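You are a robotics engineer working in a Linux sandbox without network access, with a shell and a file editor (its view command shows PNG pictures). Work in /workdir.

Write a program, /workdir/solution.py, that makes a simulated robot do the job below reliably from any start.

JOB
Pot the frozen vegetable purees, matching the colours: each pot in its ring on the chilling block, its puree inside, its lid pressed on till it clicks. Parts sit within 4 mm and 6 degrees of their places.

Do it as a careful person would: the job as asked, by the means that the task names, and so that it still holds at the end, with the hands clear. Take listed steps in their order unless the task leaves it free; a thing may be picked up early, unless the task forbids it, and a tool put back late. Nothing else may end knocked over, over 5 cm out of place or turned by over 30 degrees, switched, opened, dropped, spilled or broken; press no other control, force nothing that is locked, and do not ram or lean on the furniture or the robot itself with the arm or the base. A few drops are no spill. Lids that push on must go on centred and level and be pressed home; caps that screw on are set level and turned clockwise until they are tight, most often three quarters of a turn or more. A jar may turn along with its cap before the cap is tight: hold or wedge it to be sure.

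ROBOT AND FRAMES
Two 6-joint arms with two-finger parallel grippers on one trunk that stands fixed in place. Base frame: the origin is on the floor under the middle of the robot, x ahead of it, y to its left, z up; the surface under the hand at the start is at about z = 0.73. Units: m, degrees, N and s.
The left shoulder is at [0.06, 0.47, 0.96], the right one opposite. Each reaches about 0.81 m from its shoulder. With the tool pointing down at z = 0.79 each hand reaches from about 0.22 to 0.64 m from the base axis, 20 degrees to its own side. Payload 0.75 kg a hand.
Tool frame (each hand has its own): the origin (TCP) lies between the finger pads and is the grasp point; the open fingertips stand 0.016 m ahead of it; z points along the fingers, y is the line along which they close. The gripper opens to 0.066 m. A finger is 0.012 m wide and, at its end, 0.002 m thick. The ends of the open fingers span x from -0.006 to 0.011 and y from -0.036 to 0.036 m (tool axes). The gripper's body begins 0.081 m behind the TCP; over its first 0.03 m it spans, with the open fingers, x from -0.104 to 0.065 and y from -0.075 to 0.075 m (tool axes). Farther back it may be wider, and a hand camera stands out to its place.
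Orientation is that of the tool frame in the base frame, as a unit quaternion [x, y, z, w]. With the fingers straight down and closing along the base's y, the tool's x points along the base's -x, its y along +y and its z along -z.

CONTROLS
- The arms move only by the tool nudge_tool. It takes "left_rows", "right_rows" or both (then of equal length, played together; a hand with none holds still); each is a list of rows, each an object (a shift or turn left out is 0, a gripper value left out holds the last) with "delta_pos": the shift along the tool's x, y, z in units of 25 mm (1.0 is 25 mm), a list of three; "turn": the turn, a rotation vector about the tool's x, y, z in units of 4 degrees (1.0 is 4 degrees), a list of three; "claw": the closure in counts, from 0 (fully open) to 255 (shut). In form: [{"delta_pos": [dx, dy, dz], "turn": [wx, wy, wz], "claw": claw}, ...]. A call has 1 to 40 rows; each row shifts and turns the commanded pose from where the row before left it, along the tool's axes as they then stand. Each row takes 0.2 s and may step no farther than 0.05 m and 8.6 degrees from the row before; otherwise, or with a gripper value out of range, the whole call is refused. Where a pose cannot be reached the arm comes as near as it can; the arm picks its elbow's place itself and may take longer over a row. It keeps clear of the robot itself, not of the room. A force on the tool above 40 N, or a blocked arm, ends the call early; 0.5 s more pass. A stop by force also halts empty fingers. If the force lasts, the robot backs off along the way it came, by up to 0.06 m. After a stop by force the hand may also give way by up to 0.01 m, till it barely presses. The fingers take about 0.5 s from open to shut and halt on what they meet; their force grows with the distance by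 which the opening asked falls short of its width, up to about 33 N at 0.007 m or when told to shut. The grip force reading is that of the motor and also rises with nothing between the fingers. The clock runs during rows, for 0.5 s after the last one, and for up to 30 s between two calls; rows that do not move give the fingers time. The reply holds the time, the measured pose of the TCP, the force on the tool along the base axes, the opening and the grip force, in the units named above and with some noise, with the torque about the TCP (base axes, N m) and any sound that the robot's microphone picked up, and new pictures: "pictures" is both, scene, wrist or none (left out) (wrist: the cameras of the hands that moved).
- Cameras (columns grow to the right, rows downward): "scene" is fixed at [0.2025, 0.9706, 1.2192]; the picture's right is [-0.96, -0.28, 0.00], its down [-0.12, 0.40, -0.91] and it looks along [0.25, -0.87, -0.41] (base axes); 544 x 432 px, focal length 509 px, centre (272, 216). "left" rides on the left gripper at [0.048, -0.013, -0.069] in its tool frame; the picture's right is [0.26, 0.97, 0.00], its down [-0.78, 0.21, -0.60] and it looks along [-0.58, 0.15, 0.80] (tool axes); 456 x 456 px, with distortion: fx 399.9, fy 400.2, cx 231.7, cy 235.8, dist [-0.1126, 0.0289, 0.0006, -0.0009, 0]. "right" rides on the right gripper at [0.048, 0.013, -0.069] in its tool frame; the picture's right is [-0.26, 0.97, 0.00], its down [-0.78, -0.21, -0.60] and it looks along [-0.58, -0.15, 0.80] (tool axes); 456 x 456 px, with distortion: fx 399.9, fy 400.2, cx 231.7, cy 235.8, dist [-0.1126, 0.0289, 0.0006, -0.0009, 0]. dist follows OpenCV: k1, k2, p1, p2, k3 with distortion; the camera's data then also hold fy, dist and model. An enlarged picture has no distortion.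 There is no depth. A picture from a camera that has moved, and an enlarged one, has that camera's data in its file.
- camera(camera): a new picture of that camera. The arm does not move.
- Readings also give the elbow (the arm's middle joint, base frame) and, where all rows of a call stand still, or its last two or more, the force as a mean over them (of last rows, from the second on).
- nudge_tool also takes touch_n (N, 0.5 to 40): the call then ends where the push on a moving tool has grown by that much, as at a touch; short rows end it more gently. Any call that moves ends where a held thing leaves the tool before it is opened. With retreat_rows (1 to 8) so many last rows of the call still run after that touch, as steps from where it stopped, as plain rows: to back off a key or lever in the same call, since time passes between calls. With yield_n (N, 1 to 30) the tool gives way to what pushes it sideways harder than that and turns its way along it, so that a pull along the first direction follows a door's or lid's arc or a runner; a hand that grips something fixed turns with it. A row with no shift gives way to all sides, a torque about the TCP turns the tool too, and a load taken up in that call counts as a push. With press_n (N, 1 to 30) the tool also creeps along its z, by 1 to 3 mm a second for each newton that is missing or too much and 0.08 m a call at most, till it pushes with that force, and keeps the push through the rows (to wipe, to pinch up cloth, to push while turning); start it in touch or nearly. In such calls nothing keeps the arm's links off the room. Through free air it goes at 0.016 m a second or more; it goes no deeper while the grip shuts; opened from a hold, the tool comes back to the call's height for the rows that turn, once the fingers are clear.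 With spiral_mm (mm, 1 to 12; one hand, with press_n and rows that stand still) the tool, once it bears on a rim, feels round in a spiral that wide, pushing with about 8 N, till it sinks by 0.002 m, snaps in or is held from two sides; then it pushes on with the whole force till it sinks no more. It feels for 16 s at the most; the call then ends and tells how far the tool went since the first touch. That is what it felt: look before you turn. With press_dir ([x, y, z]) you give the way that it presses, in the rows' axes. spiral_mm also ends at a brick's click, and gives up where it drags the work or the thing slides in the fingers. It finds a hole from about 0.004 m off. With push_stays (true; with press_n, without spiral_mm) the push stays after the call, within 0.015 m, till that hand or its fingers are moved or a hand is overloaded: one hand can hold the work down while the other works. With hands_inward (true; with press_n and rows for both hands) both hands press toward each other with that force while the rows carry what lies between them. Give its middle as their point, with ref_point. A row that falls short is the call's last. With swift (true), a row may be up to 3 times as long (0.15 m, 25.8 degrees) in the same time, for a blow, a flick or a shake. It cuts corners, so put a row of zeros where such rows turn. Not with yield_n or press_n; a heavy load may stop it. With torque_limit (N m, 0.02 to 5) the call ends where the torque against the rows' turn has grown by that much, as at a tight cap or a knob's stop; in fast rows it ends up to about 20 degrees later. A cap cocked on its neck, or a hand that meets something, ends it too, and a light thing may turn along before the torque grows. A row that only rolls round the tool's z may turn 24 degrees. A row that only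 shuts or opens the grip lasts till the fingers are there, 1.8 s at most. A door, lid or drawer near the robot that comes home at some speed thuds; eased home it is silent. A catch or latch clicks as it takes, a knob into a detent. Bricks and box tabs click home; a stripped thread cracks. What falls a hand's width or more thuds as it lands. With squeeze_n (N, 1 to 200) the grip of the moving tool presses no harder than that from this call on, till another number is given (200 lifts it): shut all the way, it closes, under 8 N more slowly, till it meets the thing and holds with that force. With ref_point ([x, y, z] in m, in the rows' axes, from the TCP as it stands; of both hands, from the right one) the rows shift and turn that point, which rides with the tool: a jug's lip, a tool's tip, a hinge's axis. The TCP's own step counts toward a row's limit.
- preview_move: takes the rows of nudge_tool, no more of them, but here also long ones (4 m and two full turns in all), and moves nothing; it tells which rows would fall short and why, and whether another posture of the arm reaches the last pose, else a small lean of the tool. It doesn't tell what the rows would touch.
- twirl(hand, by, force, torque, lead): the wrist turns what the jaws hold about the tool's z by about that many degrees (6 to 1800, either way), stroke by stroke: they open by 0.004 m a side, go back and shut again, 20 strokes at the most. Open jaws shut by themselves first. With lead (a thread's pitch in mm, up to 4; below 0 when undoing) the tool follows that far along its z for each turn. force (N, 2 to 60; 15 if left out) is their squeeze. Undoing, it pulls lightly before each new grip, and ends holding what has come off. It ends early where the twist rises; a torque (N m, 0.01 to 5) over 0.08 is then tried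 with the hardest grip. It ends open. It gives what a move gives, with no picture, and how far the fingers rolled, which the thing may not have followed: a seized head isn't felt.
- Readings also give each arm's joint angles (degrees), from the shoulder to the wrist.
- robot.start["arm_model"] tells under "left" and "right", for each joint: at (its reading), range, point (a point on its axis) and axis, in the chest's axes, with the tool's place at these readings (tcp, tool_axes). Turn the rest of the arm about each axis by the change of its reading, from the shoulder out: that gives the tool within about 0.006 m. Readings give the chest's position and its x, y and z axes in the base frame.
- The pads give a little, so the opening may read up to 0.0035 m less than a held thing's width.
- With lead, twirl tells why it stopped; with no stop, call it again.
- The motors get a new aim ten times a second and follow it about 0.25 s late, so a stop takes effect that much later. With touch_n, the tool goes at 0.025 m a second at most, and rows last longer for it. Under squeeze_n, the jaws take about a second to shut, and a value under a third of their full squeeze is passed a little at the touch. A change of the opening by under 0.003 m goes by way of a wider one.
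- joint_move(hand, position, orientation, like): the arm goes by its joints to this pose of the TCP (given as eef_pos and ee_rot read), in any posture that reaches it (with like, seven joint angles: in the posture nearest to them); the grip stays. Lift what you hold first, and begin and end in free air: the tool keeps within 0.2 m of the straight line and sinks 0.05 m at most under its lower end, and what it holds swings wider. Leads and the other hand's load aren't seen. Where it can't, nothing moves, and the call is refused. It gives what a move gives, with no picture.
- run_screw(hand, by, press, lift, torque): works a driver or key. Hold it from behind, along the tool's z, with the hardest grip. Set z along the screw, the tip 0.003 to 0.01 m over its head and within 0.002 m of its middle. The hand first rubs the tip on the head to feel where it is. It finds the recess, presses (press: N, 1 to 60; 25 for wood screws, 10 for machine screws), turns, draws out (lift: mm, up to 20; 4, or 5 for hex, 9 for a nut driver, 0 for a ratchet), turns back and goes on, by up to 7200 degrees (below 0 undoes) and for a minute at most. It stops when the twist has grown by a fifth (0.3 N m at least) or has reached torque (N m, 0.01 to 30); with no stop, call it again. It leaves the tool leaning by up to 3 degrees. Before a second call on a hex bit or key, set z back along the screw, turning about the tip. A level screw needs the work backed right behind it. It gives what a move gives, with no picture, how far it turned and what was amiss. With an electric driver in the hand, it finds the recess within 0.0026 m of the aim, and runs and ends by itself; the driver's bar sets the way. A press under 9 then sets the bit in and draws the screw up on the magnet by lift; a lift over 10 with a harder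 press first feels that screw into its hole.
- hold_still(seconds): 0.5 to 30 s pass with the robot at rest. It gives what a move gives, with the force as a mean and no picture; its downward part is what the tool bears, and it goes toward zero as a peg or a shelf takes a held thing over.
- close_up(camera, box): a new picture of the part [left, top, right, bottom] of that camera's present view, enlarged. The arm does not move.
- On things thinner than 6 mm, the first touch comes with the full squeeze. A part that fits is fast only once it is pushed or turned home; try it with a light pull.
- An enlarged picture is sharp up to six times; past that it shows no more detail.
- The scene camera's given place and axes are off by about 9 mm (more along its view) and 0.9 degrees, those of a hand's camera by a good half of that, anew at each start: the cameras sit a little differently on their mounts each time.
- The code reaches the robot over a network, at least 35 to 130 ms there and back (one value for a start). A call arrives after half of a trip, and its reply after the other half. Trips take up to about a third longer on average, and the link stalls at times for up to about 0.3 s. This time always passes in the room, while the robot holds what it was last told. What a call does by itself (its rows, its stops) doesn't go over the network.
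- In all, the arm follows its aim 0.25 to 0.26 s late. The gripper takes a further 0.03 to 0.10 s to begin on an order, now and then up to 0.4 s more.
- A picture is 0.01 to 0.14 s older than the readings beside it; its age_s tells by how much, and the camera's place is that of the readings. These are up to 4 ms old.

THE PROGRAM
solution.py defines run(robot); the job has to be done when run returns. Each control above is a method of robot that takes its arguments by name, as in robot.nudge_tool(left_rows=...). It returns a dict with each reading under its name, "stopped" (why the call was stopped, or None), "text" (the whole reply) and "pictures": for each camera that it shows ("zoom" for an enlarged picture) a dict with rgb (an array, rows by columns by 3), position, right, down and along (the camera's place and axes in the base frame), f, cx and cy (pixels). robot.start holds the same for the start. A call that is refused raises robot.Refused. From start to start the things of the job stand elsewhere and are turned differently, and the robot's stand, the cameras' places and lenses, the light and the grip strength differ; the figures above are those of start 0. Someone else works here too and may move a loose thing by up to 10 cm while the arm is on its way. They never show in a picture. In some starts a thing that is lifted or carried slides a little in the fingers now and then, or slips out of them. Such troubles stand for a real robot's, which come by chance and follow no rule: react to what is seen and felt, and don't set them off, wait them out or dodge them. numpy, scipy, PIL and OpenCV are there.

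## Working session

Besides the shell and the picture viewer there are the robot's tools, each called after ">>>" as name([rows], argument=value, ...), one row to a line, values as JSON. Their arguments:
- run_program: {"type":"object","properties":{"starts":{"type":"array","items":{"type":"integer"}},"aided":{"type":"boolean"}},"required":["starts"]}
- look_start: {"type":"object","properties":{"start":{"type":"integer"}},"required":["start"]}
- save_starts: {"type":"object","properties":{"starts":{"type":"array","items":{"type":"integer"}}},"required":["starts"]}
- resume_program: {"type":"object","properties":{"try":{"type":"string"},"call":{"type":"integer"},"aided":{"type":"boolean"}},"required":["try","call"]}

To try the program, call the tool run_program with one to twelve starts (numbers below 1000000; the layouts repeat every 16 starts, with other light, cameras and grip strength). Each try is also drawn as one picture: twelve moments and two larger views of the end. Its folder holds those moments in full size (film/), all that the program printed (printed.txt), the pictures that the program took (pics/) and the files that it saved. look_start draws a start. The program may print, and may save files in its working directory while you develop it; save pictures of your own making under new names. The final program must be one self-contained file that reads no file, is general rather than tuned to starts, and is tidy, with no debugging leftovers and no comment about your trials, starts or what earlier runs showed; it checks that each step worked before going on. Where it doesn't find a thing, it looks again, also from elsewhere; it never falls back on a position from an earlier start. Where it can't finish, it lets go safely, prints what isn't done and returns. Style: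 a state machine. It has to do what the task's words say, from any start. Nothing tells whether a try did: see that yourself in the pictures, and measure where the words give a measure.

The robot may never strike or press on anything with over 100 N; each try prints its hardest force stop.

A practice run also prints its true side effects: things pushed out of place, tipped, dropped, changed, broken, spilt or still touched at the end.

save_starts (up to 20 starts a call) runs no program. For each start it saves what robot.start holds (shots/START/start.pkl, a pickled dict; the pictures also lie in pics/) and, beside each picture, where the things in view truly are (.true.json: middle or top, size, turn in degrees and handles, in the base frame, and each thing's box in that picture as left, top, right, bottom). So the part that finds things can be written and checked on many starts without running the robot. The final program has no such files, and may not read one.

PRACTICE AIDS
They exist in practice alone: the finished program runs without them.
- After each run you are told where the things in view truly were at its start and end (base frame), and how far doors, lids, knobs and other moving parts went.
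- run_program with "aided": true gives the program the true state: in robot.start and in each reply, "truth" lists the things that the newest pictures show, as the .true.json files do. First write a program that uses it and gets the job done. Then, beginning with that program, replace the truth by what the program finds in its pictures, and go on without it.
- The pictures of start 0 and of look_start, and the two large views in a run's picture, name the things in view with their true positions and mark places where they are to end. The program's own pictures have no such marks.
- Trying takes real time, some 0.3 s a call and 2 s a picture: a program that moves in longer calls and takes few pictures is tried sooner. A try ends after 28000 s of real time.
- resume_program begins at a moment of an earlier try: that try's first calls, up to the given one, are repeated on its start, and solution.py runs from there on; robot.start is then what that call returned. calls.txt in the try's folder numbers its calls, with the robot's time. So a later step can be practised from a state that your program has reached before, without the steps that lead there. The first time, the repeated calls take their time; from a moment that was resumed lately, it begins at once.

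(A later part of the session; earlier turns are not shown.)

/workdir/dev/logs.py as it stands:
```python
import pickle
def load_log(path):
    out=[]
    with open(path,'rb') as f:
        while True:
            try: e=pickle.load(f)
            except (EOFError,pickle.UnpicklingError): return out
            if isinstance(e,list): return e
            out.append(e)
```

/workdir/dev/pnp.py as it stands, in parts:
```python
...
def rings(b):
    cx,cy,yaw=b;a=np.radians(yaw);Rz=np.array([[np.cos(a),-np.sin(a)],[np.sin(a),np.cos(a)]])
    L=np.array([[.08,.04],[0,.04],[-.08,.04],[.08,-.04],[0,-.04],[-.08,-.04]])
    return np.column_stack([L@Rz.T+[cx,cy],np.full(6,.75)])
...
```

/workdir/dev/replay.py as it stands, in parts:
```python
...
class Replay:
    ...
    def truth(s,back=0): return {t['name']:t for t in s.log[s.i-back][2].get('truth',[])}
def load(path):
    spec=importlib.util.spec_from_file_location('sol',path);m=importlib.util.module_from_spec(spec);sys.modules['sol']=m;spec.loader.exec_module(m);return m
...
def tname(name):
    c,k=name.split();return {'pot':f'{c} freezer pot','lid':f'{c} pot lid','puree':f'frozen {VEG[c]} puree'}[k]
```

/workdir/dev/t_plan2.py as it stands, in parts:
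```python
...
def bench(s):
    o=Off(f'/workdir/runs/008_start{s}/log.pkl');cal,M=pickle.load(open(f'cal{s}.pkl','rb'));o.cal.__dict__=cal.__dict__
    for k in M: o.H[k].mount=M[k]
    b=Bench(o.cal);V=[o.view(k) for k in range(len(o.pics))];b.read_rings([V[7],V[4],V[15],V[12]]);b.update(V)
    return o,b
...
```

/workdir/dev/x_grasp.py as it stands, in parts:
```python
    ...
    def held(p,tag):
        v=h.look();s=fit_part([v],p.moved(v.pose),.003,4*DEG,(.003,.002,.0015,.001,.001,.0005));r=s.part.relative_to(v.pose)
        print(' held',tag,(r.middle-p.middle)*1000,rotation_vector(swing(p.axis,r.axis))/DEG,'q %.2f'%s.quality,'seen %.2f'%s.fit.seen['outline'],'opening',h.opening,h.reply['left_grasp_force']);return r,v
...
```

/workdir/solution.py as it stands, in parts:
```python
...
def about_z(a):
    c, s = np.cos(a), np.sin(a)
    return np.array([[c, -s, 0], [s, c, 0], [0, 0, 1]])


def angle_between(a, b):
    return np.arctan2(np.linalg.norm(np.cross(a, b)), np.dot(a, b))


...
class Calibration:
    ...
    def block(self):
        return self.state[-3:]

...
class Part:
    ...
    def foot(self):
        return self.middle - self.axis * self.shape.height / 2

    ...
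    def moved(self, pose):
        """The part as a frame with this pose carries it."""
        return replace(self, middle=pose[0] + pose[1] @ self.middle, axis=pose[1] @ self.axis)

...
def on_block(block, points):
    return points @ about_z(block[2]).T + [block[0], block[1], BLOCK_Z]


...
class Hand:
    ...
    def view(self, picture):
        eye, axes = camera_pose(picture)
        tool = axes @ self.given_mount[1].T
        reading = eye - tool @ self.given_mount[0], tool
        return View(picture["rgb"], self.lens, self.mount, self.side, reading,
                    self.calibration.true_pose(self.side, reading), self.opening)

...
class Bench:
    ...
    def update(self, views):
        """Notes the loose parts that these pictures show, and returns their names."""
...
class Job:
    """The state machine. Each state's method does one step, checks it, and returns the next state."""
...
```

>>> run_program(starts=[4,0,8,7], aided=true)

```text
start 4: the program ran to its end; ended at 1500 s after 781 calls; force stops 0; side effects: none; picture: runs/014_start4/film.png
truly, at the start (base frame, m): chilling block middle [0.546, -0.009, 0.74], turned -96.0 degrees; orange freezer pot middle [0.713, 0.427, 0.752], turned -134.0 degrees; frozen carrot puree middle [0.44, -0.246, 0.754], turned 107.0 degrees; green freezer pot middle [0.608, 0.334, 0.761], turned -23.0 degrees; frozen pea puree middle [0.362, -0.128, 0.745], turned -83.0 degrees; red freezer pot middle [0.301, 0.38, 0.752], turned 88.0 degrees; frozen tomato puree middle [0.566, 0.515, 0.745], turned 140.0 degrees; yellow freezer pot middle [0.474, 0.254, 0.761], turned 76.0 degrees; frozen pumpkin puree middle [0.491, 0.334, 0.754], turned 70.0 degrees; white freezer pot middle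 [0.352, 0.298, 0.757], turned -39.0 degrees; frozen potato puree middle [0.408, -0.489, 0.745], turned -62.0 degrees; purple freezer pot middle [0.453, 0.419, 0.761], turned 79.0 degrees; frozen beetroot puree middle [0.37, -0.012, 0.745], turned -87.0 degrees; orange pot lid middle [0.621, -0.515, 0.738], turned 81.0 degrees; green pot lid middle [0.337, -0.252, 0.738], turned 45.0 degrees; red pot lid middle [0.621, -0.248, 0.747], turned -61.0 degrees
truly, at the end (base frame, m): chilling block middle [0.546, -0.009, 0.74], turned -96.0 degrees; orange freezer pot middle [0.596, 0.07, 0.758], turned -162.0 degrees; green freezer pot middle [0.396, -0.14, 0.752], turned 120.0 degrees; red freezer pot middle [0.578, -0.096, 0.758], turned 75.0 degrees; yellow freezer pot middle [0.513, 0.075, 0.758], turned 73.0 degrees; frozen pumpkin puree middle [0.513, 0.076, 0.755], turned 43.0 degrees; white freezer pot middle [0.505, -0.006, 0.758], turned 36.0 degrees; frozen potato puree middle [0.504, -0.007, 0.755], turned -133.0 degrees; purple freezer pot middle [0.495, -0.085, 0.758], turned 85.0 degrees; orange pot lid middle [0.596, 0.07, 0.776], turned 167.0 degrees; green pot lid middle [0.337, -0.252, 0.738], turned 45.0 degrees; red pot lid middle [0.578, -0.096, 0.776], turned -45.0 degrees; yellow pot lid middle [0.513, 0.075, 0.776], turned -112.0 degrees; white pot lid middle [0.505, -0.006, 0.776], turned 77.0 degrees; purple pot lid middle [0.495, -0.085, 0.776], turned 30.0 degrees; beech board middle [0.514, 0.311, 0.734], turned -93.0 degrees
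[781] !!! Not done: green puree, green lid | real 1488 s, cpu 162 s

start 0: the program ran to its end; ended at 2511 s after 1336 calls; force stops 0; side effects: none; picture: runs/014_start0/film.png
truly, at the start (base frame, m): chilling block middle [0.53, 0.0, 0.74], turned -90.0 degrees; orange freezer pot middle [0.632, 0.284, 0.761], turned 42.0 degrees; frozen carrot puree middle [0.4, 0.077, 0.745], turned 176.0 degrees; green freezer pot middle [0.754, 0.276, 0.752], turned 87.0 degrees; frozen pea puree middle [0.595, -0.341, 0.754], turned 99.0 degrees; red freezer pot middle [0.599, 0.197, 0.761], turned -46.0 degrees; frozen tomato puree middle [0.418, 0.227, 0.754], turned 103.0 degrees; yellow freezer pot middle [0.565, 0.383, 0.761], turned -5.0 degrees; frozen pumpkin puree middle [0.493, 0.484, 0.745], turned -127.0 degrees; white freezer pot middle [0.682, 0.457, 0.757], turned -99.0 degrees; frozen potato puree middle [0.503, -0.422, 0.754], turned 104.0 degrees; purple freezer pot middle [0.374, 0.324, 0.757], turned 33.0 degrees; frozen beetroot puree middle [0.323, 0.006, 0.745], turned -178.0 degrees; orange pot lid middle [0.669, -0.468, 0.742], turned 18.0 degrees; green pot lid middle [0.398, -0.15, 0.743], turned 175.0 degrees; red pot lid middle [0.537, -0.179, 0.747], turned -24.0 degrees
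truly, at the end (base frame, m): chilling block middle [0.531, -0.001, 0.74], turned -90.0 degrees; orange freezer pot middle [0.574, 0.081, 0.758], turned 52.0 degrees; green freezer pot middle [0.572, -0.003, 0.758], turned 50.0 degrees; red freezer pot middle [0.515, -0.481, 0.752], turned 89.0 degrees; frozen tomato puree middle [0.516, -0.481, 0.749], turned -96.0 degrees; yellow freezer pot middle [0.49, 0.08, 0.758], turned -10.0 degrees; frozen pumpkin puree middle [0.491, 0.078, 0.755], turned -161.0 degrees; white freezer pot middle [0.49, -0.002, 0.758], turned -142.0 degrees; purple freezer pot middle [0.489, -0.084, 0.758], turned 153.0 degrees; orange pot lid middle [0.575, 0.081, 0.788], turned -136.0 degrees; green pot lid middle [0.572, -0.003, 0.776], turned -86.0 degrees; red pot lid middle [0.537, -0.179, 0.747], turned -24.0 degrees; yellow pot lid middle [0.49, 0.08, 0.776], turned -19.0 degrees; white pot lid middle [0.49, -0.002, 0.776], turned -88.0 degrees; purple pot lid middle [0.489, -0.084, 0.776], turned -113.0 degrees; beech board middle [0.53, 0.305, 0.734], turned -90.0 degrees
[1336] !!! Not done: red puree, red lid, orange lid | real 2340 s, cpu 240 s

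start 8: the program ran to its end; ended at 1181 s after 656 calls; force stops 0; side effects: none; picture: runs/014_start8/film.png
truly, at the start (base frame, m): chilling block middle [0.448, -0.003, 0.74], turned 99.0 degrees; orange freezer pot middle [0.376, 0.389, 0.758], turned 96.0 degrees; frozen carrot puree middle [0.647, -0.374, 0.754], turned -7.0 degrees; green freezer pot middle [0.693, 0.361, 0.756], turned 158.0 degrees; frozen pea puree middle [0.45, -0.332, 0.754], turned 21.0 degrees; red freezer pot middle [0.421, 0.507, 0.752], turned -140.0 degrees; frozen tomato puree middle [0.319, 0.224, 0.745], turned -73.0 degrees; yellow freezer pot middle [0.775, 0.436, 0.752], turned -67.0 degrees; frozen pumpkin puree middle [0.601, 0.519, 0.745], turned 92.0 degrees; white freezer pot middle [0.523, 0.509, 0.752], turned -9.0 degrees; frozen potato puree middle [0.29, -0.154, 0.745], turned -156.0 degrees; purple freezer pot middle [0.518, 0.41, 0.761], turned 109.0 degrees; frozen beetroot puree middle [0.61, 0.287, 0.754], turned 29.0 degrees; orange pot lid middle [0.547, -0.354, 0.747], turned 81.0 degrees; green pot lid middle [0.612, -0.024, 0.738], turned 58.0 degrees; red pot lid middle [0.612, 0.111, 0.738], turned -107.0 degrees
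truly, at the end (base frame, m): chilling block middle [0.448, -0.003, 0.74], turned 99.0 degrees; orange freezer pot middle [0.418, -0.09, 0.758], turned 180.0 degrees; frozen carrot puree middle [0.418, -0.09, 0.755], turned 50.0 degrees; green freezer pot middle [0.407, -0.011, 0.758], turned 119.0 degrees; red freezer pot middle [0.393, 0.073, 0.758], turned 175.0 degrees; white freezer pot middle [0.489, 0.004, 0.758], turned -62.0 degrees; purple freezer pot middle [0.477, 0.086, 0.758], turned 75.0 degrees; orange pot lid middle [0.418, -0.09, 0.776], turned 113.0 degrees; green pot lid middle [0.407, -0.011, 0.776], turned 128.0 degrees; red pot lid middle [0.393, 0.073, 0.776], turned -164.0 degrees; white pot lid middle [0.489, 0.004, 0.776], turned -79.0 degrees; purple pot lid middle [0.477, 0.086, 0.776], turned 111.0 degrees; beech board middle [0.53, 0.305, 0.734], turned -90.0 degrees; beech board middle [0.53, -0.305, 0.734], turned -90.0 degrees
[656] !!! All six pots are filled and their lids have clicked. | real 1201 s, cpu 105 s

start 7: the program ran to its end; ended at 2275 s after 1272 calls; force stops 0; side effects: none; picture: runs/014_start7/film.png
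truly, at the start (base frame, m): chilling block middle [0.507, 0.008, 0.74], turned -94.0 degrees; orange freezer pot middle [0.516, 0.366, 0.761], turned -61.0 degrees; frozen carrot puree middle [0.507, -0.336, 0.754], turned 63.0 degrees; green freezer pot middle [0.56, 0.472, 0.756], turned -167.0 degrees; frozen pea puree middle [0.466, -0.417, 0.754], turned 85.0 degrees; red freezer pot middle [0.329, 0.134, 0.752], turned 107.0 degrees; frozen tomato puree middle [0.76, 0.372, 0.745], turned 179.0 degrees; yellow freezer pot middle [0.668, 0.468, 0.757], turned -104.0 degrees; frozen pumpkin puree middle [0.43, 0.348, 0.754], turned -59.0 degrees; white freezer pot middle [0.371, 0.427, 0.758], turned 47.0 degrees; frozen potato puree middle [0.277, -0.278, 0.745], turned -82.0 degrees; purple freezer pot middle [0.719, 0.279, 0.752], turned 42.0 degrees; frozen beetroot puree middle [0.472, 0.203, 0.754], turned -153.0 degrees; orange pot lid middle [0.766, -0.364, 0.738], turned 152.0 degrees; green pot lid middle [0.36, -0.197, 0.738], turned -150.0 degrees; red pot lid middle [0.615, -0.394, 0.747], turned -163.0 degrees
truly, at the end (base frame, m): chilling block middle [0.509, 0.007, 0.74], turned -95.0 degrees; orange freezer pot middle [0.562, 0.084, 0.763], turned -92.0 degrees; green freezer pot middle [0.55, 0.004, 0.758], turned 148.0 degrees; red freezer pot middle [0.544, -0.078, 0.758], turned 75.0 degrees; yellow freezer pot middle [0.472, 0.094, 0.758], turned -173.0 degrees; white freezer pot middle [0.465, 0.009, 0.758], turned 74.0 degrees; purple freezer pot middle [0.46, -0.073, 0.758], turned 5.0 degrees; orange pot lid middle [0.544, 0.084, 0.765], turned -95.0 degrees; green pot lid middle [0.55, 0.004, 0.776], turned 104.0 degrees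; red pot lid middle [0.544, -0.078, 0.776], turned -154.0 degrees; yellow pot lid middle [0.472, 0.094, 0.776], turned -68.0 degrees; white pot lid middle [0.465, 0.009, 0.776], turned -143.0 degrees; purple pot lid middle [0.46, -0.073, 0.776], turned 7.0 degrees; pepper shaker middle [0.3, 0.75, 0.774], turned -110.0 degrees; salt shaker middle [0.29, 0.83, 0.774], turned -80.0 degrees; beech board middle [0.527, 0.309, 0.734], turned -89.0 degrees
[1272] !!! Not done: orange lid | real 2110 s, cpu 269 s
```

```bash
cd /workdir && for k in 4 8 0 7; do echo == $k; grep '!!!' runs/014_start$k/notes.txt | cut -c1-130 | head -40; done
```

```text
== 4
[49] !!! red pot, grasp: it does not show under the hand
[53] !!! red pot, approach: it is not where it was
[295] !!! green puree, verify: it does not sit in its place
[354] !!! green puree, search: it is nowhere to be seen
[412] !!! green puree, search: it is nowhere to be seen
[652] !!! purple lid, verify: it does not sit in its place
[781] !!! Not done: green puree, green lid
== 8
[18] !!! survey, survey: the block is not where it was
[57] !!! survey, survey: the block is not where it was
[129] !!! green pot, grasp: it does not show under the hand
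[134] !!! green pot, approach: it is not where it was
[263] !!! yellow pot, set_down: it does not go down all the way
[453] !!! green lid, approach: it is not where it was
[498] !!! orange lid, approach: it is not where it was
[656] !!! All six pots are filled and their lids have clicked.
== 0
[113] !!! green pot, set_down: it does not go down all the way
[150] !!! orange pot, set_down: it does not go down all the way
[182] !!! purple pot, set_down: it does not go down all the way
[194] !!! purple pot, set_down: it does not go down all the way
[208] !!! purple pot, set_down: it does not go down all the way
[274] !!! yellow pot, set_down: it does not go down all the way
[287] !!! yellow pot, set_down: it does not go down all the way
[347] !!! red puree, verify: the block is not where it was
[405] !!! red puree, search: it is nowhere to be seen
[463] !!! red puree, search: it is nowhere to be seen
[527] !!! purple puree, grasp: the part has left the fingers
[564] !!! white puree, grasp: the fingers met something on the way down
[641] !!! green lid, verify: it does not sit in its place
[686] !!! green lid, verify: it does not sit in its place
[780] !!! orange lid, set_down: stopped in row 3 (left hand): the held thing left the tool; the commanded pose is now the measured
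[797] !!! orange lid, grasp: the fingers met something on the way down
[825] !!! orange lid, verify: it does not sit in its place
[873] !!! orange lid, verify: it does not sit in its place
[920] !!! orange lid, verify: it does not sit in its place
[972] !!! orange lid, verify: it does not sit in its place
[1015] !!! orange lid, verify: it does not sit in its place
[1067] !!! orange lid, verify: it does not sit in its place
[1128] !!! orange lid, verify: it does not sit in its place
[1187] !!! white lid, verify: it does not sit in its place
[1203] !!! white lid, carry: it cannot be set down as it is held
[1205] !!! white lid, carry: it cannot be set down as it is held
[1207] !!! white lid, carry: it cannot be set down as it is held
[1209] !!! white lid, carry: it cannot be set down as it is held
[1235] !!! white lid, set_down: the hand would not line up
[1336] !!! Not done: red puree, red lid, orange lid
== 7
[39] !!! survey, survey: the block is not where it was
[78] !!! survey, survey: the block is not where it was
[117] !!! survey, survey: the block is not where it was
[495] !!! red lid, verify: it does not sit in its place
[640] !!! orange lid, verify: it does not sit in its place
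[646] !!! orange lid, grasp: it does not show under the hand
[653] !!! orange lid, grasp: it does not show under the hand
[665] !!! orange lid, grasp: the fingers did not close on it
[672] !!! orange lid, grasp: it does not show under the hand
[679] !!! orange lid, grasp: it does not show under the hand
[686] !!! orange lid, grasp: it does not show under the hand
[693] !!! orange lid, grasp: it does not show under the hand
[709] !!! orange lid, set_down: the part does not show between the fingers
[713] !!! orange lid, set_down: the part does not show between the fingers
[717] !!! orange lid, set_down: the part does not show between the fingers
[721] !!! orange lid, set_down: the part does not show between the fingers
[725] !!! orange lid, set_down: the part does not show between the fingers
[729] !!! orange lid, set_down: the part does not show between the fingers
[733] !!! orange lid, set_down: the part does not show between the fingers
[776] !!! purple lid, verify: it does not sit in its place
[880] !!! yellow lid, verify: it does not sit in its place
[939] !!! yellow lid, verify: it does not sit in its place
[974] !!! yellow lid, grasp: the fingers met something on the way down
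[999] !!! yellow lid, verify: it does not sit in its place
[1050] !!! yellow lid, verify: it does not sit in its place
[1106] !!! yellow lid, verify: it does not sit in its place
[1154] !!! yellow lid, verify: it does not sit in its place
[1212] !!! yellow lid, verify: it does not sit in its place
[1272] !!! Not done: orange lid
```

```bash
cd /workdir && grep -v "  block" runs/014_start4/notes.txt | awk -F'[][]' '$2>=270 && $2<=296' | cut -c1-170; echo; grep -v "  block" runs/014_start0/notes.txt | awk -F'[][]' '($2>=325 && $2<=347)||($2>=95&&$2<=215)' | cut -c1-170; python3 - <<'E'
import sys;sys.path.insert(0,'/workdir/dev')
from logs import *
for run,a,b in (('014_start4',284,296),('014_start0',340,350)):
    L=load_log(f'/workdir/runs/{run}/log.pkl')
    for i in range(a,b):
        m,k,r=L[i]
        if 'right_opening' in r: print(i,m,r['right_eef_pos'],r['right_opening'],r['right_force'],[x.get('claw') for x in k.get('right_rows',[])][:1],r.get('heard'))
E
```

```text
[271]   hover [-0.6  0.4 -2.9] 0.58
[273]   steps 2
[275]   down [ 1.2 -0.1  1.1] [ 35.5  34.  115.5  76.9  30.7  52.3]
[278]   hold [ 2.4  0.3 -5.4] 0.08 1.00
[280]   hold [-0.095 -0.173 -0.13 ] 0.27 0.84
[282]   hold [ 0.106  0.171 -0.096] 0.19 0.87
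[284]   steps 2
[284] lined [ 0.7 -1.1 -2.7] [ 38.   58.8  49.4  17.7  36.9 147.2]
[286] lower [-1.4 -0.8 -1.3] [-5.6, -4.9, 0.5]
[289] lower [-0.084 -0.628  0.081] [-5.5, -3.6, 0.8]
[295] !!! green puree, verify: it does not sit in its place

[95]   hover [-0.149 -0.126 -0.087] 0.99
[96]   steps 1
[98]   down [1.2 0.3 1.2] [ -10.8   65.8   45.   -29.5   29.6 -141.4]
[101]   hold [-2.3 -0.  -0.9] 0.20 0.85
[103]   hold [-0.353 -0.01   0.304] 0.04 0.51
[105]   hold [-0.045  0.     0.021] 0.02 0.47
[109]   steps 4
[109] lined [-0.1 -0.3  1.6] [ -36.7   58.    55.1  -37.5   31.  -128.2]
[113] lower [ 0.6 -0.8  4.8] [-2.4, 1.8, 6.8]
[113] !!! green pot, set_down: it does not go down all the way
[117]   hold [ 0.047 -0.002 -0.036] 0.04 0.52
[119]   hold [-0.054 -0.002  0.044] 0.06 0.48
[120]   steps 1
[120] lined [-0.612  0.768 -0.946] [ -36.7   58.1   55.4  -37.5   30.7 -128.6]
[121] lower [-0.871  0.16  -0.602] [-4.2, 2.5, 1.9]
[122] lower [-0.594  0.744  0.569] [-5.0, 3.9, 3.4]
[126] confirm green pot [1.4 0.1 1.8] 0.28 0.78
[128] plan orange pot [0.63  0.289 0.762] [-0.361  0.095 -0.101] tilt 0.00 left 0.03 lean 26.00 -49.59 True
[130]   hover [-0.101 -0.198  0.27 ] 0.96
[132]   steps 2
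[133]   down [-0.582  0.314  0.681] [ -11.6   47.6   73.3  -27.2   39.1 -126.2]
[136]   hold [-1.8 -0.  -0.7] 0.33 0.96
[138]   hold [-0.038 -0.009  0.078] 0.04 0.99
[140]   hold [-0.011 -0.01   0.024] 0.03 1.00
[146]   steps 6
[146] lined [ 0.2 -0.5  1.8] [ -31.5   55.3   54.2  -22.9   49.6 -132.6]
[150] lower [ 0.7 -1.2  6.3] [-7.1, 5.6, 8.0]
[150] !!! orange pot, set_down: it does not go down all the way
[154]   hold [-0.021  0.024 -0.031] 0.04 0.98
[156]   hold [-0.004 -0.017  0.017] 0.04 0.99
[157]   steps 1
[157] lined [-0.8 -0.2  1. ] [ -35.    51.3   62.4  -10.3   39.2 -165.6]
[158] lower [-0.9  1.6  2.3] [-0.8, 0.0, 1.6]
[159] lower [-0.5  1.8  1.3] [-4.3, 3.8, 2.6]
[163] confirm orange pot [1.4 0.9 1.5] 0.41 0.85
[165] plan purple pot [0.371 0.328 0.759] [0.4 1.7 0.5] tilt 15.77 left 3.15 lean 34.00 -156.55 True
[167]   hover [-0.1 -1.3  0.3] 1.00
[169]   steps 2
[170]   down [2.5 1.  2. ] [-14.3  26.6 113.9 -22.6  51.6 -22. ]
[173]   hold [ 0.366 -0.07  -0.604] 1.27 0.88
[175]   hold [-0.211 -0.007  0.087] 0.10 0.82
[177]   hold [-0.004 -0.04  -0.026] 0.10 0.82
[178]   steps 1
[178] lined [-0.964 -0.194  0.088] [ -48.8   60.2   47.3  -17.9   38.6 -156. ]
[182] lower [ 0.9 -1.8  5.8] [-1.2, 0.9, 8.6]
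[182] !!! purple pot, set_down: it does not go down all the way
[186]   hold [-0.011  0.046 -0.012] 0.33 0.79
[188]   hold [ 0.009 -0.024 -0.028] 0.05 0.79
[190]   steps 2
[190] lined [0.719 0.046 0.69 ] [ -48.7   59.5   49.2  -18.6   36.4 -154.9]
[194] lower [ 0.8 -1.5  5.6] [-9.3, 10.2, 11.0]
[194] !!! purple pot, set_down: it does not go down all the way
[199]   hold [ 0.083 -0.016 -0.021] 0.15 0.77
[201]   hold [-0.023 -0.009  0.002] 0.05 0.78
[204]   steps 3
[204] lined [ 0.5 -0.1  2.9] [-54.8  59.6  48.2  12.2  37.6 152.5]
[208] lower [ 0.4 -1.9  6.1] [-8.5, 10.7, 10.5]
[208] !!! purple pot, set_down: it does not go down all the way
[212]   hold [ 0.042  0.011 -0.023] 0.06 0.79
[214]   hold [-0.015  0.023 -0.022] 0.09 0.79
[215]   steps 1
[215] lined [-0.238  0.929  0.106] [-54.7  59.6  48.7  12.2  37.3 152.7]
[326]   hover [-0.377  0.064 -0.42 ] 0.75
[328]   steps 2
[329]   down [-0.26  -0.811  0.657] [ 63.1  59.2  54.5  14.2  43.  150.4]
[332]   hold [ 0.7  0.2 -2.6] 0.17 0.98
[334]   hold [ 0.101  0.102 -0.32 ] 0.20 0.89
[336]   hold [0.048 0.042 0.005] 0.15 0.93
[338]   steps 2
[338] lined [-0.9  0.4  1.5] [ 33.5  51.   58.9  13.1  46.5 151.7]
[340] lower [-1.1  0.2  1.1] [-3.6, -2.1, 0.6]
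[343] lower [-2.8 -2.1 -3.1] [-8.7, -5.3, 0.5]
[347] !!! red puree, verify: the block is not where it was
284 nudge_tool [0.5804, -0.0174, 0.8116] 0.0372 [3.1, 1.5, 1.4] [None] None
285 nudge_tool [0.5791, -0.0163, 0.8069] 0.0372 [1.1, 0.8, 2.1] [None] None
286 nudge_tool [0.5782, -0.017, 0.8021] 0.0372 [-5.6, -4.9, 0.5] [None] None
287 nudge_tool [0.5806, -0.0147, 0.7983] 0.0372 [-1.0, -2.1, 1.1] [None] None
288 nudge_tool [0.5794, -0.0148, 0.7962] 0.0372 [-2.9, -2.3, 1.3] [None] None
289 nudge_tool [0.5793, -0.0166, 0.7935] 0.0372 [-5.5, -3.6, 0.8] [None] None
290 nudge_tool [0.5797, -0.0167, 0.792] 0.041 [0.0, 1.1, 1.1] [0] None
291 nudge_tool [0.5793, -0.0189, 0.8477] 0.0414 [2.1, 1.5, -3.4] [None] None
292 nudge_tool [0.5615, -0.0514, 0.8632] 0.0414 [7.5, 5.5, -1.9] [0] None
294 nudge_tool [0.5868, -0.0564, 0.8624] 0.0414 [-10.7, -4.6, 0.0] [0] None
340 nudge_tool [0.5708, -0.0932, 0.8088] 0.0374 [-3.6, -2.1, 0.6] [None] None
341 nudge_tool [0.5725, -0.0923, 0.8022] 0.0374 [1.0, 1.4, 1.1] [None] None
342 nudge_tool [0.5724, -0.0928, 0.8007] 0.0374 [1.2, 1.4, 1.4] [None] None
343 nudge_tool [0.5693, -0.0953, 0.7947] 0.0374 [-8.7, -5.3, 0.5] [None] None
344 nudge_tool [0.5685, -0.0957, 0.7949] 0.041 [-1.5, -1.9, 0.1] [0] None
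345 nudge_tool [0.5686, -0.0969, 0.8527] 0.0412 [0.0, 0.9, -3.9] [None] None
346 nudge_tool [0.5803, -0.1337, 0.888] 0.0412 [8.5, 3.8, -2.4] [0] None
348 nudge_tool [0.5804, -0.136, 0.8973] 0.0412 [1.4, 1.1, -3.6] [0] None
349 joint_move [0.577, -0.1376, 0.8957] 0.0412 [-6.8, -1.9, 0.7] [] None
```

```bash
cd /workdir && cat > dev/t_aim.py <<'E'
from replay import *
ALL={};last={}
def hook(m,job,r,*a):
    ALL.update(r.truth())
    if a[0]=='lined' and job.move.to_seat and job.shape is not m.PUREE:
        i=max(k for k in range(r.i+1) if r.log[k][0]=='camera');T={t['name']:t for t in r.log[i][2]['truth']}
        h=job.hand;v=h.view(r.log[i][2]['pictures'][h.side]);held=job.held.moved(v.pose)
        goal=job.bench.goal(job.shape,job.colour,.78);t=T.get(tname(job.name))
        if t is None: print(r.i,job.name,'no truth');return
        b=ALL['chilling block']
        if job.shape is m.POT:
            yaw=b['yaw']*m.DEG;yaw=job.calibration.block[2]+(yaw-job.calibration.block[2]+np.pi/2)%np.pi-np.pi/2
            pot=m.on_block([*b['centre'][:2],job.calibration.block[2]],job.bench.rings[job.colour])
        else: pot=ALL[tname(job.colour+' pot')]['centre']
        e1=(held.middle-t['centre'])*1000;e2=(goal.middle-pot)[:2]*1000;R=m.about_z(job.move.heading).T[:2,:2]
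        print('\n%4d %-10s %s lean %2.0f'%(r.i,job.name,h.side[0],m.angle_between(job.held.axis,-m.UP)/m.DEG),'zerr %4.1f'%e1[2],'tilt %.1f/%s'%(held.tilt/m.DEG,t['tilt']),'aim',R@(e2-e1[:2]),'true off',R@(e2-e1[:2]+a[1][:2]),'gap %.1f'%(4+a[1][2]-e1[2]+(goal.foot[2]-.78)*1000),'steps',last.get('steps'),end=' ')
    if a[0]=='  steps': last['steps']=a[1]
    if a[0]=='lower' and job.shape is m.POT and job.move.to_seat: print('L',m.about_z(job.move.heading).T@a[1],end=' ')
    if a[0]=='confirm' and job.shape is m.LID:
        t=r.truth().get(tname(a[1]));print('C %.1f %.0f true %s'%(a[2][2],a[3],t and (t['centre'][2],t['tilt'])),end=' ')
    if a[0]=='press': print('P%d'%a[1],a[4],end=' ')
import io,contextlib
def quiet(*a,**k): pass
run=sys.argv[1]
log=load_log(f'/workdir/runs/{run}/log.pkl');m=load(f'/workdir/runs/{run}/solution.py');m.print=quiet
r=Replay(log);job=m.Job(r);m.note=lambda *a:hook(m,job,r,*a)
np.set_printoptions(precision=1,suppress=True)
try: job.run()
except End as e: print(e)
print()
E
cd dev; (python3 t_aim.py 014_start0 > /tmp/a0.txt 2>&1 & python3 t_aim.py 014_start7 > /tmp/a7.txt 2>&1; wait); cut -c1-230 /tmp/a0.txt /tmp/a7.txt
```

```text
  81 red pot    r lean 26 zerr  1.4 tilt 0.3/0 aim [-0.5  0.4] true off [-0.8  0.2] gap 3.2 steps 1 L [-1.1 -0.   1.3] L [0.8 0.1 1.7] 
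 109 green pot  l lean 42 zerr  1.6 tilt 0.6/1 aim [ 0.3 -0.6] true off [ 0.5 -0.8] gap 4.1 steps 4 L [1.  0.2 4.8] 
 120 green pot  l lean 42 zerr  0.9 tilt 0.3/1 aim [0.4 0.2] true off [-0.5  0. ] gap 2.1 steps 1 L [-0.5 -0.7 -0.6] L [-0.9 -0.2  0.6] 
 146 orange pot l lean 26 zerr  1.6 tilt 0.2/0 aim [ 0.6 -0.2] true off [ 1.1 -0.2] gap 4.2 steps 6 L [1.3 0.2 6.3] 
 157 orange pot l lean 26 zerr  1.4 tilt 0.4/0 aim [ 0.4 -0.1] true off [-0.  -0.8] gap 3.6 steps 1 L [-1.8  0.5  2.3] L [-1.6  0.9  1.3] 
 178 purple pot l lean 34 zerr  1.7 tilt 0.3/0 aim [-0.6 -0.1] true off [-0.9 -1.1] gap 2.4 steps 1 L [2.  0.  5.8] 
 190 purple pot l lean 35 zerr  1.0 tilt 0.2/0 aim [-0.2 -0.3] true off [0.1 0.3] gap 3.7 steps 2 L [1.7 0.1 5.6] 
 204 purple pot l lean 35 zerr  1.4 tilt 0.2/0 aim [-0.1 -0. ] true off [0.4 0.2] gap 5.4 steps 3 L [ 1.5 -1.3  6.1] 
 215 purple pot l lean 35 zerr  1.7 tilt 0.4/0 aim [-0.7  0.2] true off [-1.4  0.8] gap 2.4 steps 1 L [-1.4 -0.9  1.9] L [-1.2  0.1  1.5] 
 243 white pot  l lean 25 zerr  1.4 tilt 0.3/0 aim [-0.3  0.4] true off [0.4 0.9] gap 0.7 steps 3 L [-2.  -1.1 -1.4] L [ 0.5 -0.5  1.3] 
 266 yellow pot l lean 26 zerr  1.7 tilt 0.1/0 aim [0.4 0.4] true off [0.  0.4] gap 1.9 steps 2 L [1.1 0.1 3.9] L [2.6 0.5 5.9] 
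 283 yellow pot l lean 21 zerr  1.7 tilt 0.3/0 aim [-0.9  0.4] true off [-0.5  0.4] gap 3.5 steps 3 L [0.9 1.3 5.7] 
 294 yellow pot l lean 21 zerr  2.0 tilt 0.3/0 aim [0.4 0.6] true off [0.7 0.5] gap 4.2 steps 1 L [-1.  -0.6 -1.3] L [-0.4 -0.3  2. ] 
 635 green lid  r lean 38 zerr  1.9 tilt 0.1/11 aim [-1.9 -0.8] true off [-2.3 -0.3] gap 3.5 steps 4 C 2.9 9 true (0.781, 13) C 3.3 10 true (0.781, 13) 
 680 green lid  l lean 34 zerr  1.7 tilt 0.4/0 aim [0.1 0.1] true off [ 0.5 -0.2] gap 5.5 steps 1 C 5.7 10 true (0.783, 19) C 5.3 15 true (0.783, 19) 
 731 green lid  r lean 38 zerr  1.7 tilt 0.5/1 aim [ 0.  -0.2] true off [-0.2  0.3] gap 1.5 steps 3 C 0.9 4 true (0.777, 0) P14 snap 
 819 orange lid l lean 34 zerr  2.6 tilt 0.3/179 aim [2.6 0.6] true off [2.7 0.2] gap 2.9 steps 2 C -4.8 0 true (0.788, 180) C 4.1 0 true (0.788, 180) 
 867 orange lid l lean 30 zerr  1.2 tilt 0.1/170 aim [-0.1 -0.8] true off [ 0.4 -0.6] gap 3.7 steps 3 C 12.6 1 true (0.788, 180) C 12.5 2 true (0.788, 180) 
 914 orange lid l lean 22 zerr  2.4 tilt 0.2/179 aim [-0.   0.2] true off [-0.   0.6] gap 1.1 steps 2 C -5.3 19 true (0.788, 180) C -3.0 12 true (0.788, 180) 
 965 orange lid l lean 18 zerr  2.7 tilt 0.8/179 aim [-0.3 -0.5] true off [-0.5 -0.4] gap 0.5 steps 4 C 2.0 8 true (0.788, 180) C -0.8 0 true (0.788, 180) 
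1009 orange lid l lean 18 zerr  2.1 tilt 0.5/170 aim [-0.3 -0.4] true off [-0.9 -0.3] gap 5.9 steps 1 C 12.6 2 true (0.788, 180) C 12.7 1 true (0.788, 180) 
1061 orange lid l lean 18 zerr  2.5 tilt 0.4/180 aim [-1.2 -0.6] true off [-1.8 -0.2] gap 3.0 steps 11 C 12.7 1 true (0.788, 180) C 9.9 0 true (0.788, 180) 
1120 orange lid l lean 18 zerr  2.0 tilt 1.0/179 aim [-1.4  1.3] true off [-0.9  0.4] gap 3.9 steps 13 C 2.7 9 true (0.788, 180) C 12.1 2 true (0.788, 180) 1149 purple lid no truth
C 0.8 0 true None P14 snap 1181 white lid no truth
C 0.7 6 true None C 1.1 7 true None 1290 white lid no truth
C 0.8 0 true None P14 snap 1318 yellow lid no truth
C -2.6 3 true None P14 snap C -0.8 0 true (0.776, 0) C -1.6 12 true None C 0.0 0 true None C -2.4 1 true None C -1.6 0 true None 

 176 red pot    r lean 30 zerr  1.1 tilt 0.2/0 aim [0.2 0.2] true off [0.2 0.3] gap 4.4 steps 1 L [-0.3  0.   1. ] L [-0.6  0.6  2.4] 
 201 green pot  l lean 34 zerr  1.8 tilt 0.4/1 aim [ 0.2 -0.3] true off [-0.1 -0.1] gap 2.4 steps 1 L [-0.7  0.4  0.8] L [-0.5  0.6  1.5] 
 223 orange pot l lean 26 zerr  0.8 tilt 0.4/0 aim [1.  0.5] true off [1.9 0.8] gap 1.5 steps 2 L [-0.5 -0.3  0.6] L [-0.7 -0.   1.6] 
 248 purple pot l lean 34 zerr  0.9 tilt 0.1/0 aim [0.4 0. ] true off [ 1.  -0.1] gap 3.5 steps 3 L [-0.6 -0.2  0.1] L [0.7 0.2 1.4] 
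 271 white pot  l lean 25 zerr  1.1 tilt 0.4/0 aim [-0.   0.6] true off [-0.5  1.2] gap 3.3 steps 2 L [0.5 0.1 0.3] L [ 0.5 -0.2  2.2] 
 294 yellow pot l lean 26 zerr  1.8 tilt 0.4/0 aim [0.6 0.1] true off [-0.2  0.5] gap 1.8 steps 2 L [0.1 0.2 2.4] L [0.5 0.4 1.9] 
 489 red lid    r lean 22 zerr  1.4 tilt 0.5/0 aim [-0.5  0.3] true off [-0.3  0.9] gap 3.0 steps 3 C 3.4 13 true (0.781, 14) C 2.0 14 true (0.781, 14) 
 545 red lid    r lean 22 zerr  1.1 tilt 0.4/1 aim [-0.1  1.1] true off [-0.4  0.7] gap 5.4 steps 9 C -0.6 0 true (0.777, 0) P14 snap 
 582 green lid  r lean 30 zerr  1.1 tilt 0.4/0 aim [ 0.1 -1.2] true off [ 0.9 -1.2] gap 6.3 steps 12 C 1.1 0 true (0.777, 0) P14 snap 
 634 orange lid l lean 22 zerr  3.1 tilt 0.3/8 aim [-0.6  0.1] true off [-0.8 -0.1] gap 3.3 steps 1 C 4.5 13 true (0.781, 14) C 5.2 14 true (0.781, 14) 770 purple lid no truth
C 4.0 13 true None C 5.9 12 true None 821 purple lid no truth
C 4.7 0 true None P14 snap 846 white lid no truth
C 0.5 0 true None P14 snap 874 yellow lid no truth
C 2.0 21 true None C 7.4 27 true None 933 yellow lid no truth
C 4.3 21 true None C 1.1 22 true None 993 yellow lid no truth
C 4.0 19 true None C 4.0 19 true None 1043 yellow lid no truth
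C 7.0 10 true None C 6.3 16 true None 1100 yellow lid no truth
C 5.5 14 true None C 5.9 10 true None 1148 yellow lid no truth
C 3.6 19 true None C 4.2 19 true None 1205 yellow lid no truth
C 13.2 6 true None C 14.3 7 true None 1254 yellow lid no truth
C 0.9 0 true None P14 snap C -1.7 0 true (0.776, 0) C -1.3 0 true (0.776, 0) C -0.9 8 true None C -0.5 0 true None C 1.2 0 true None C -0.5 0 true None 
```

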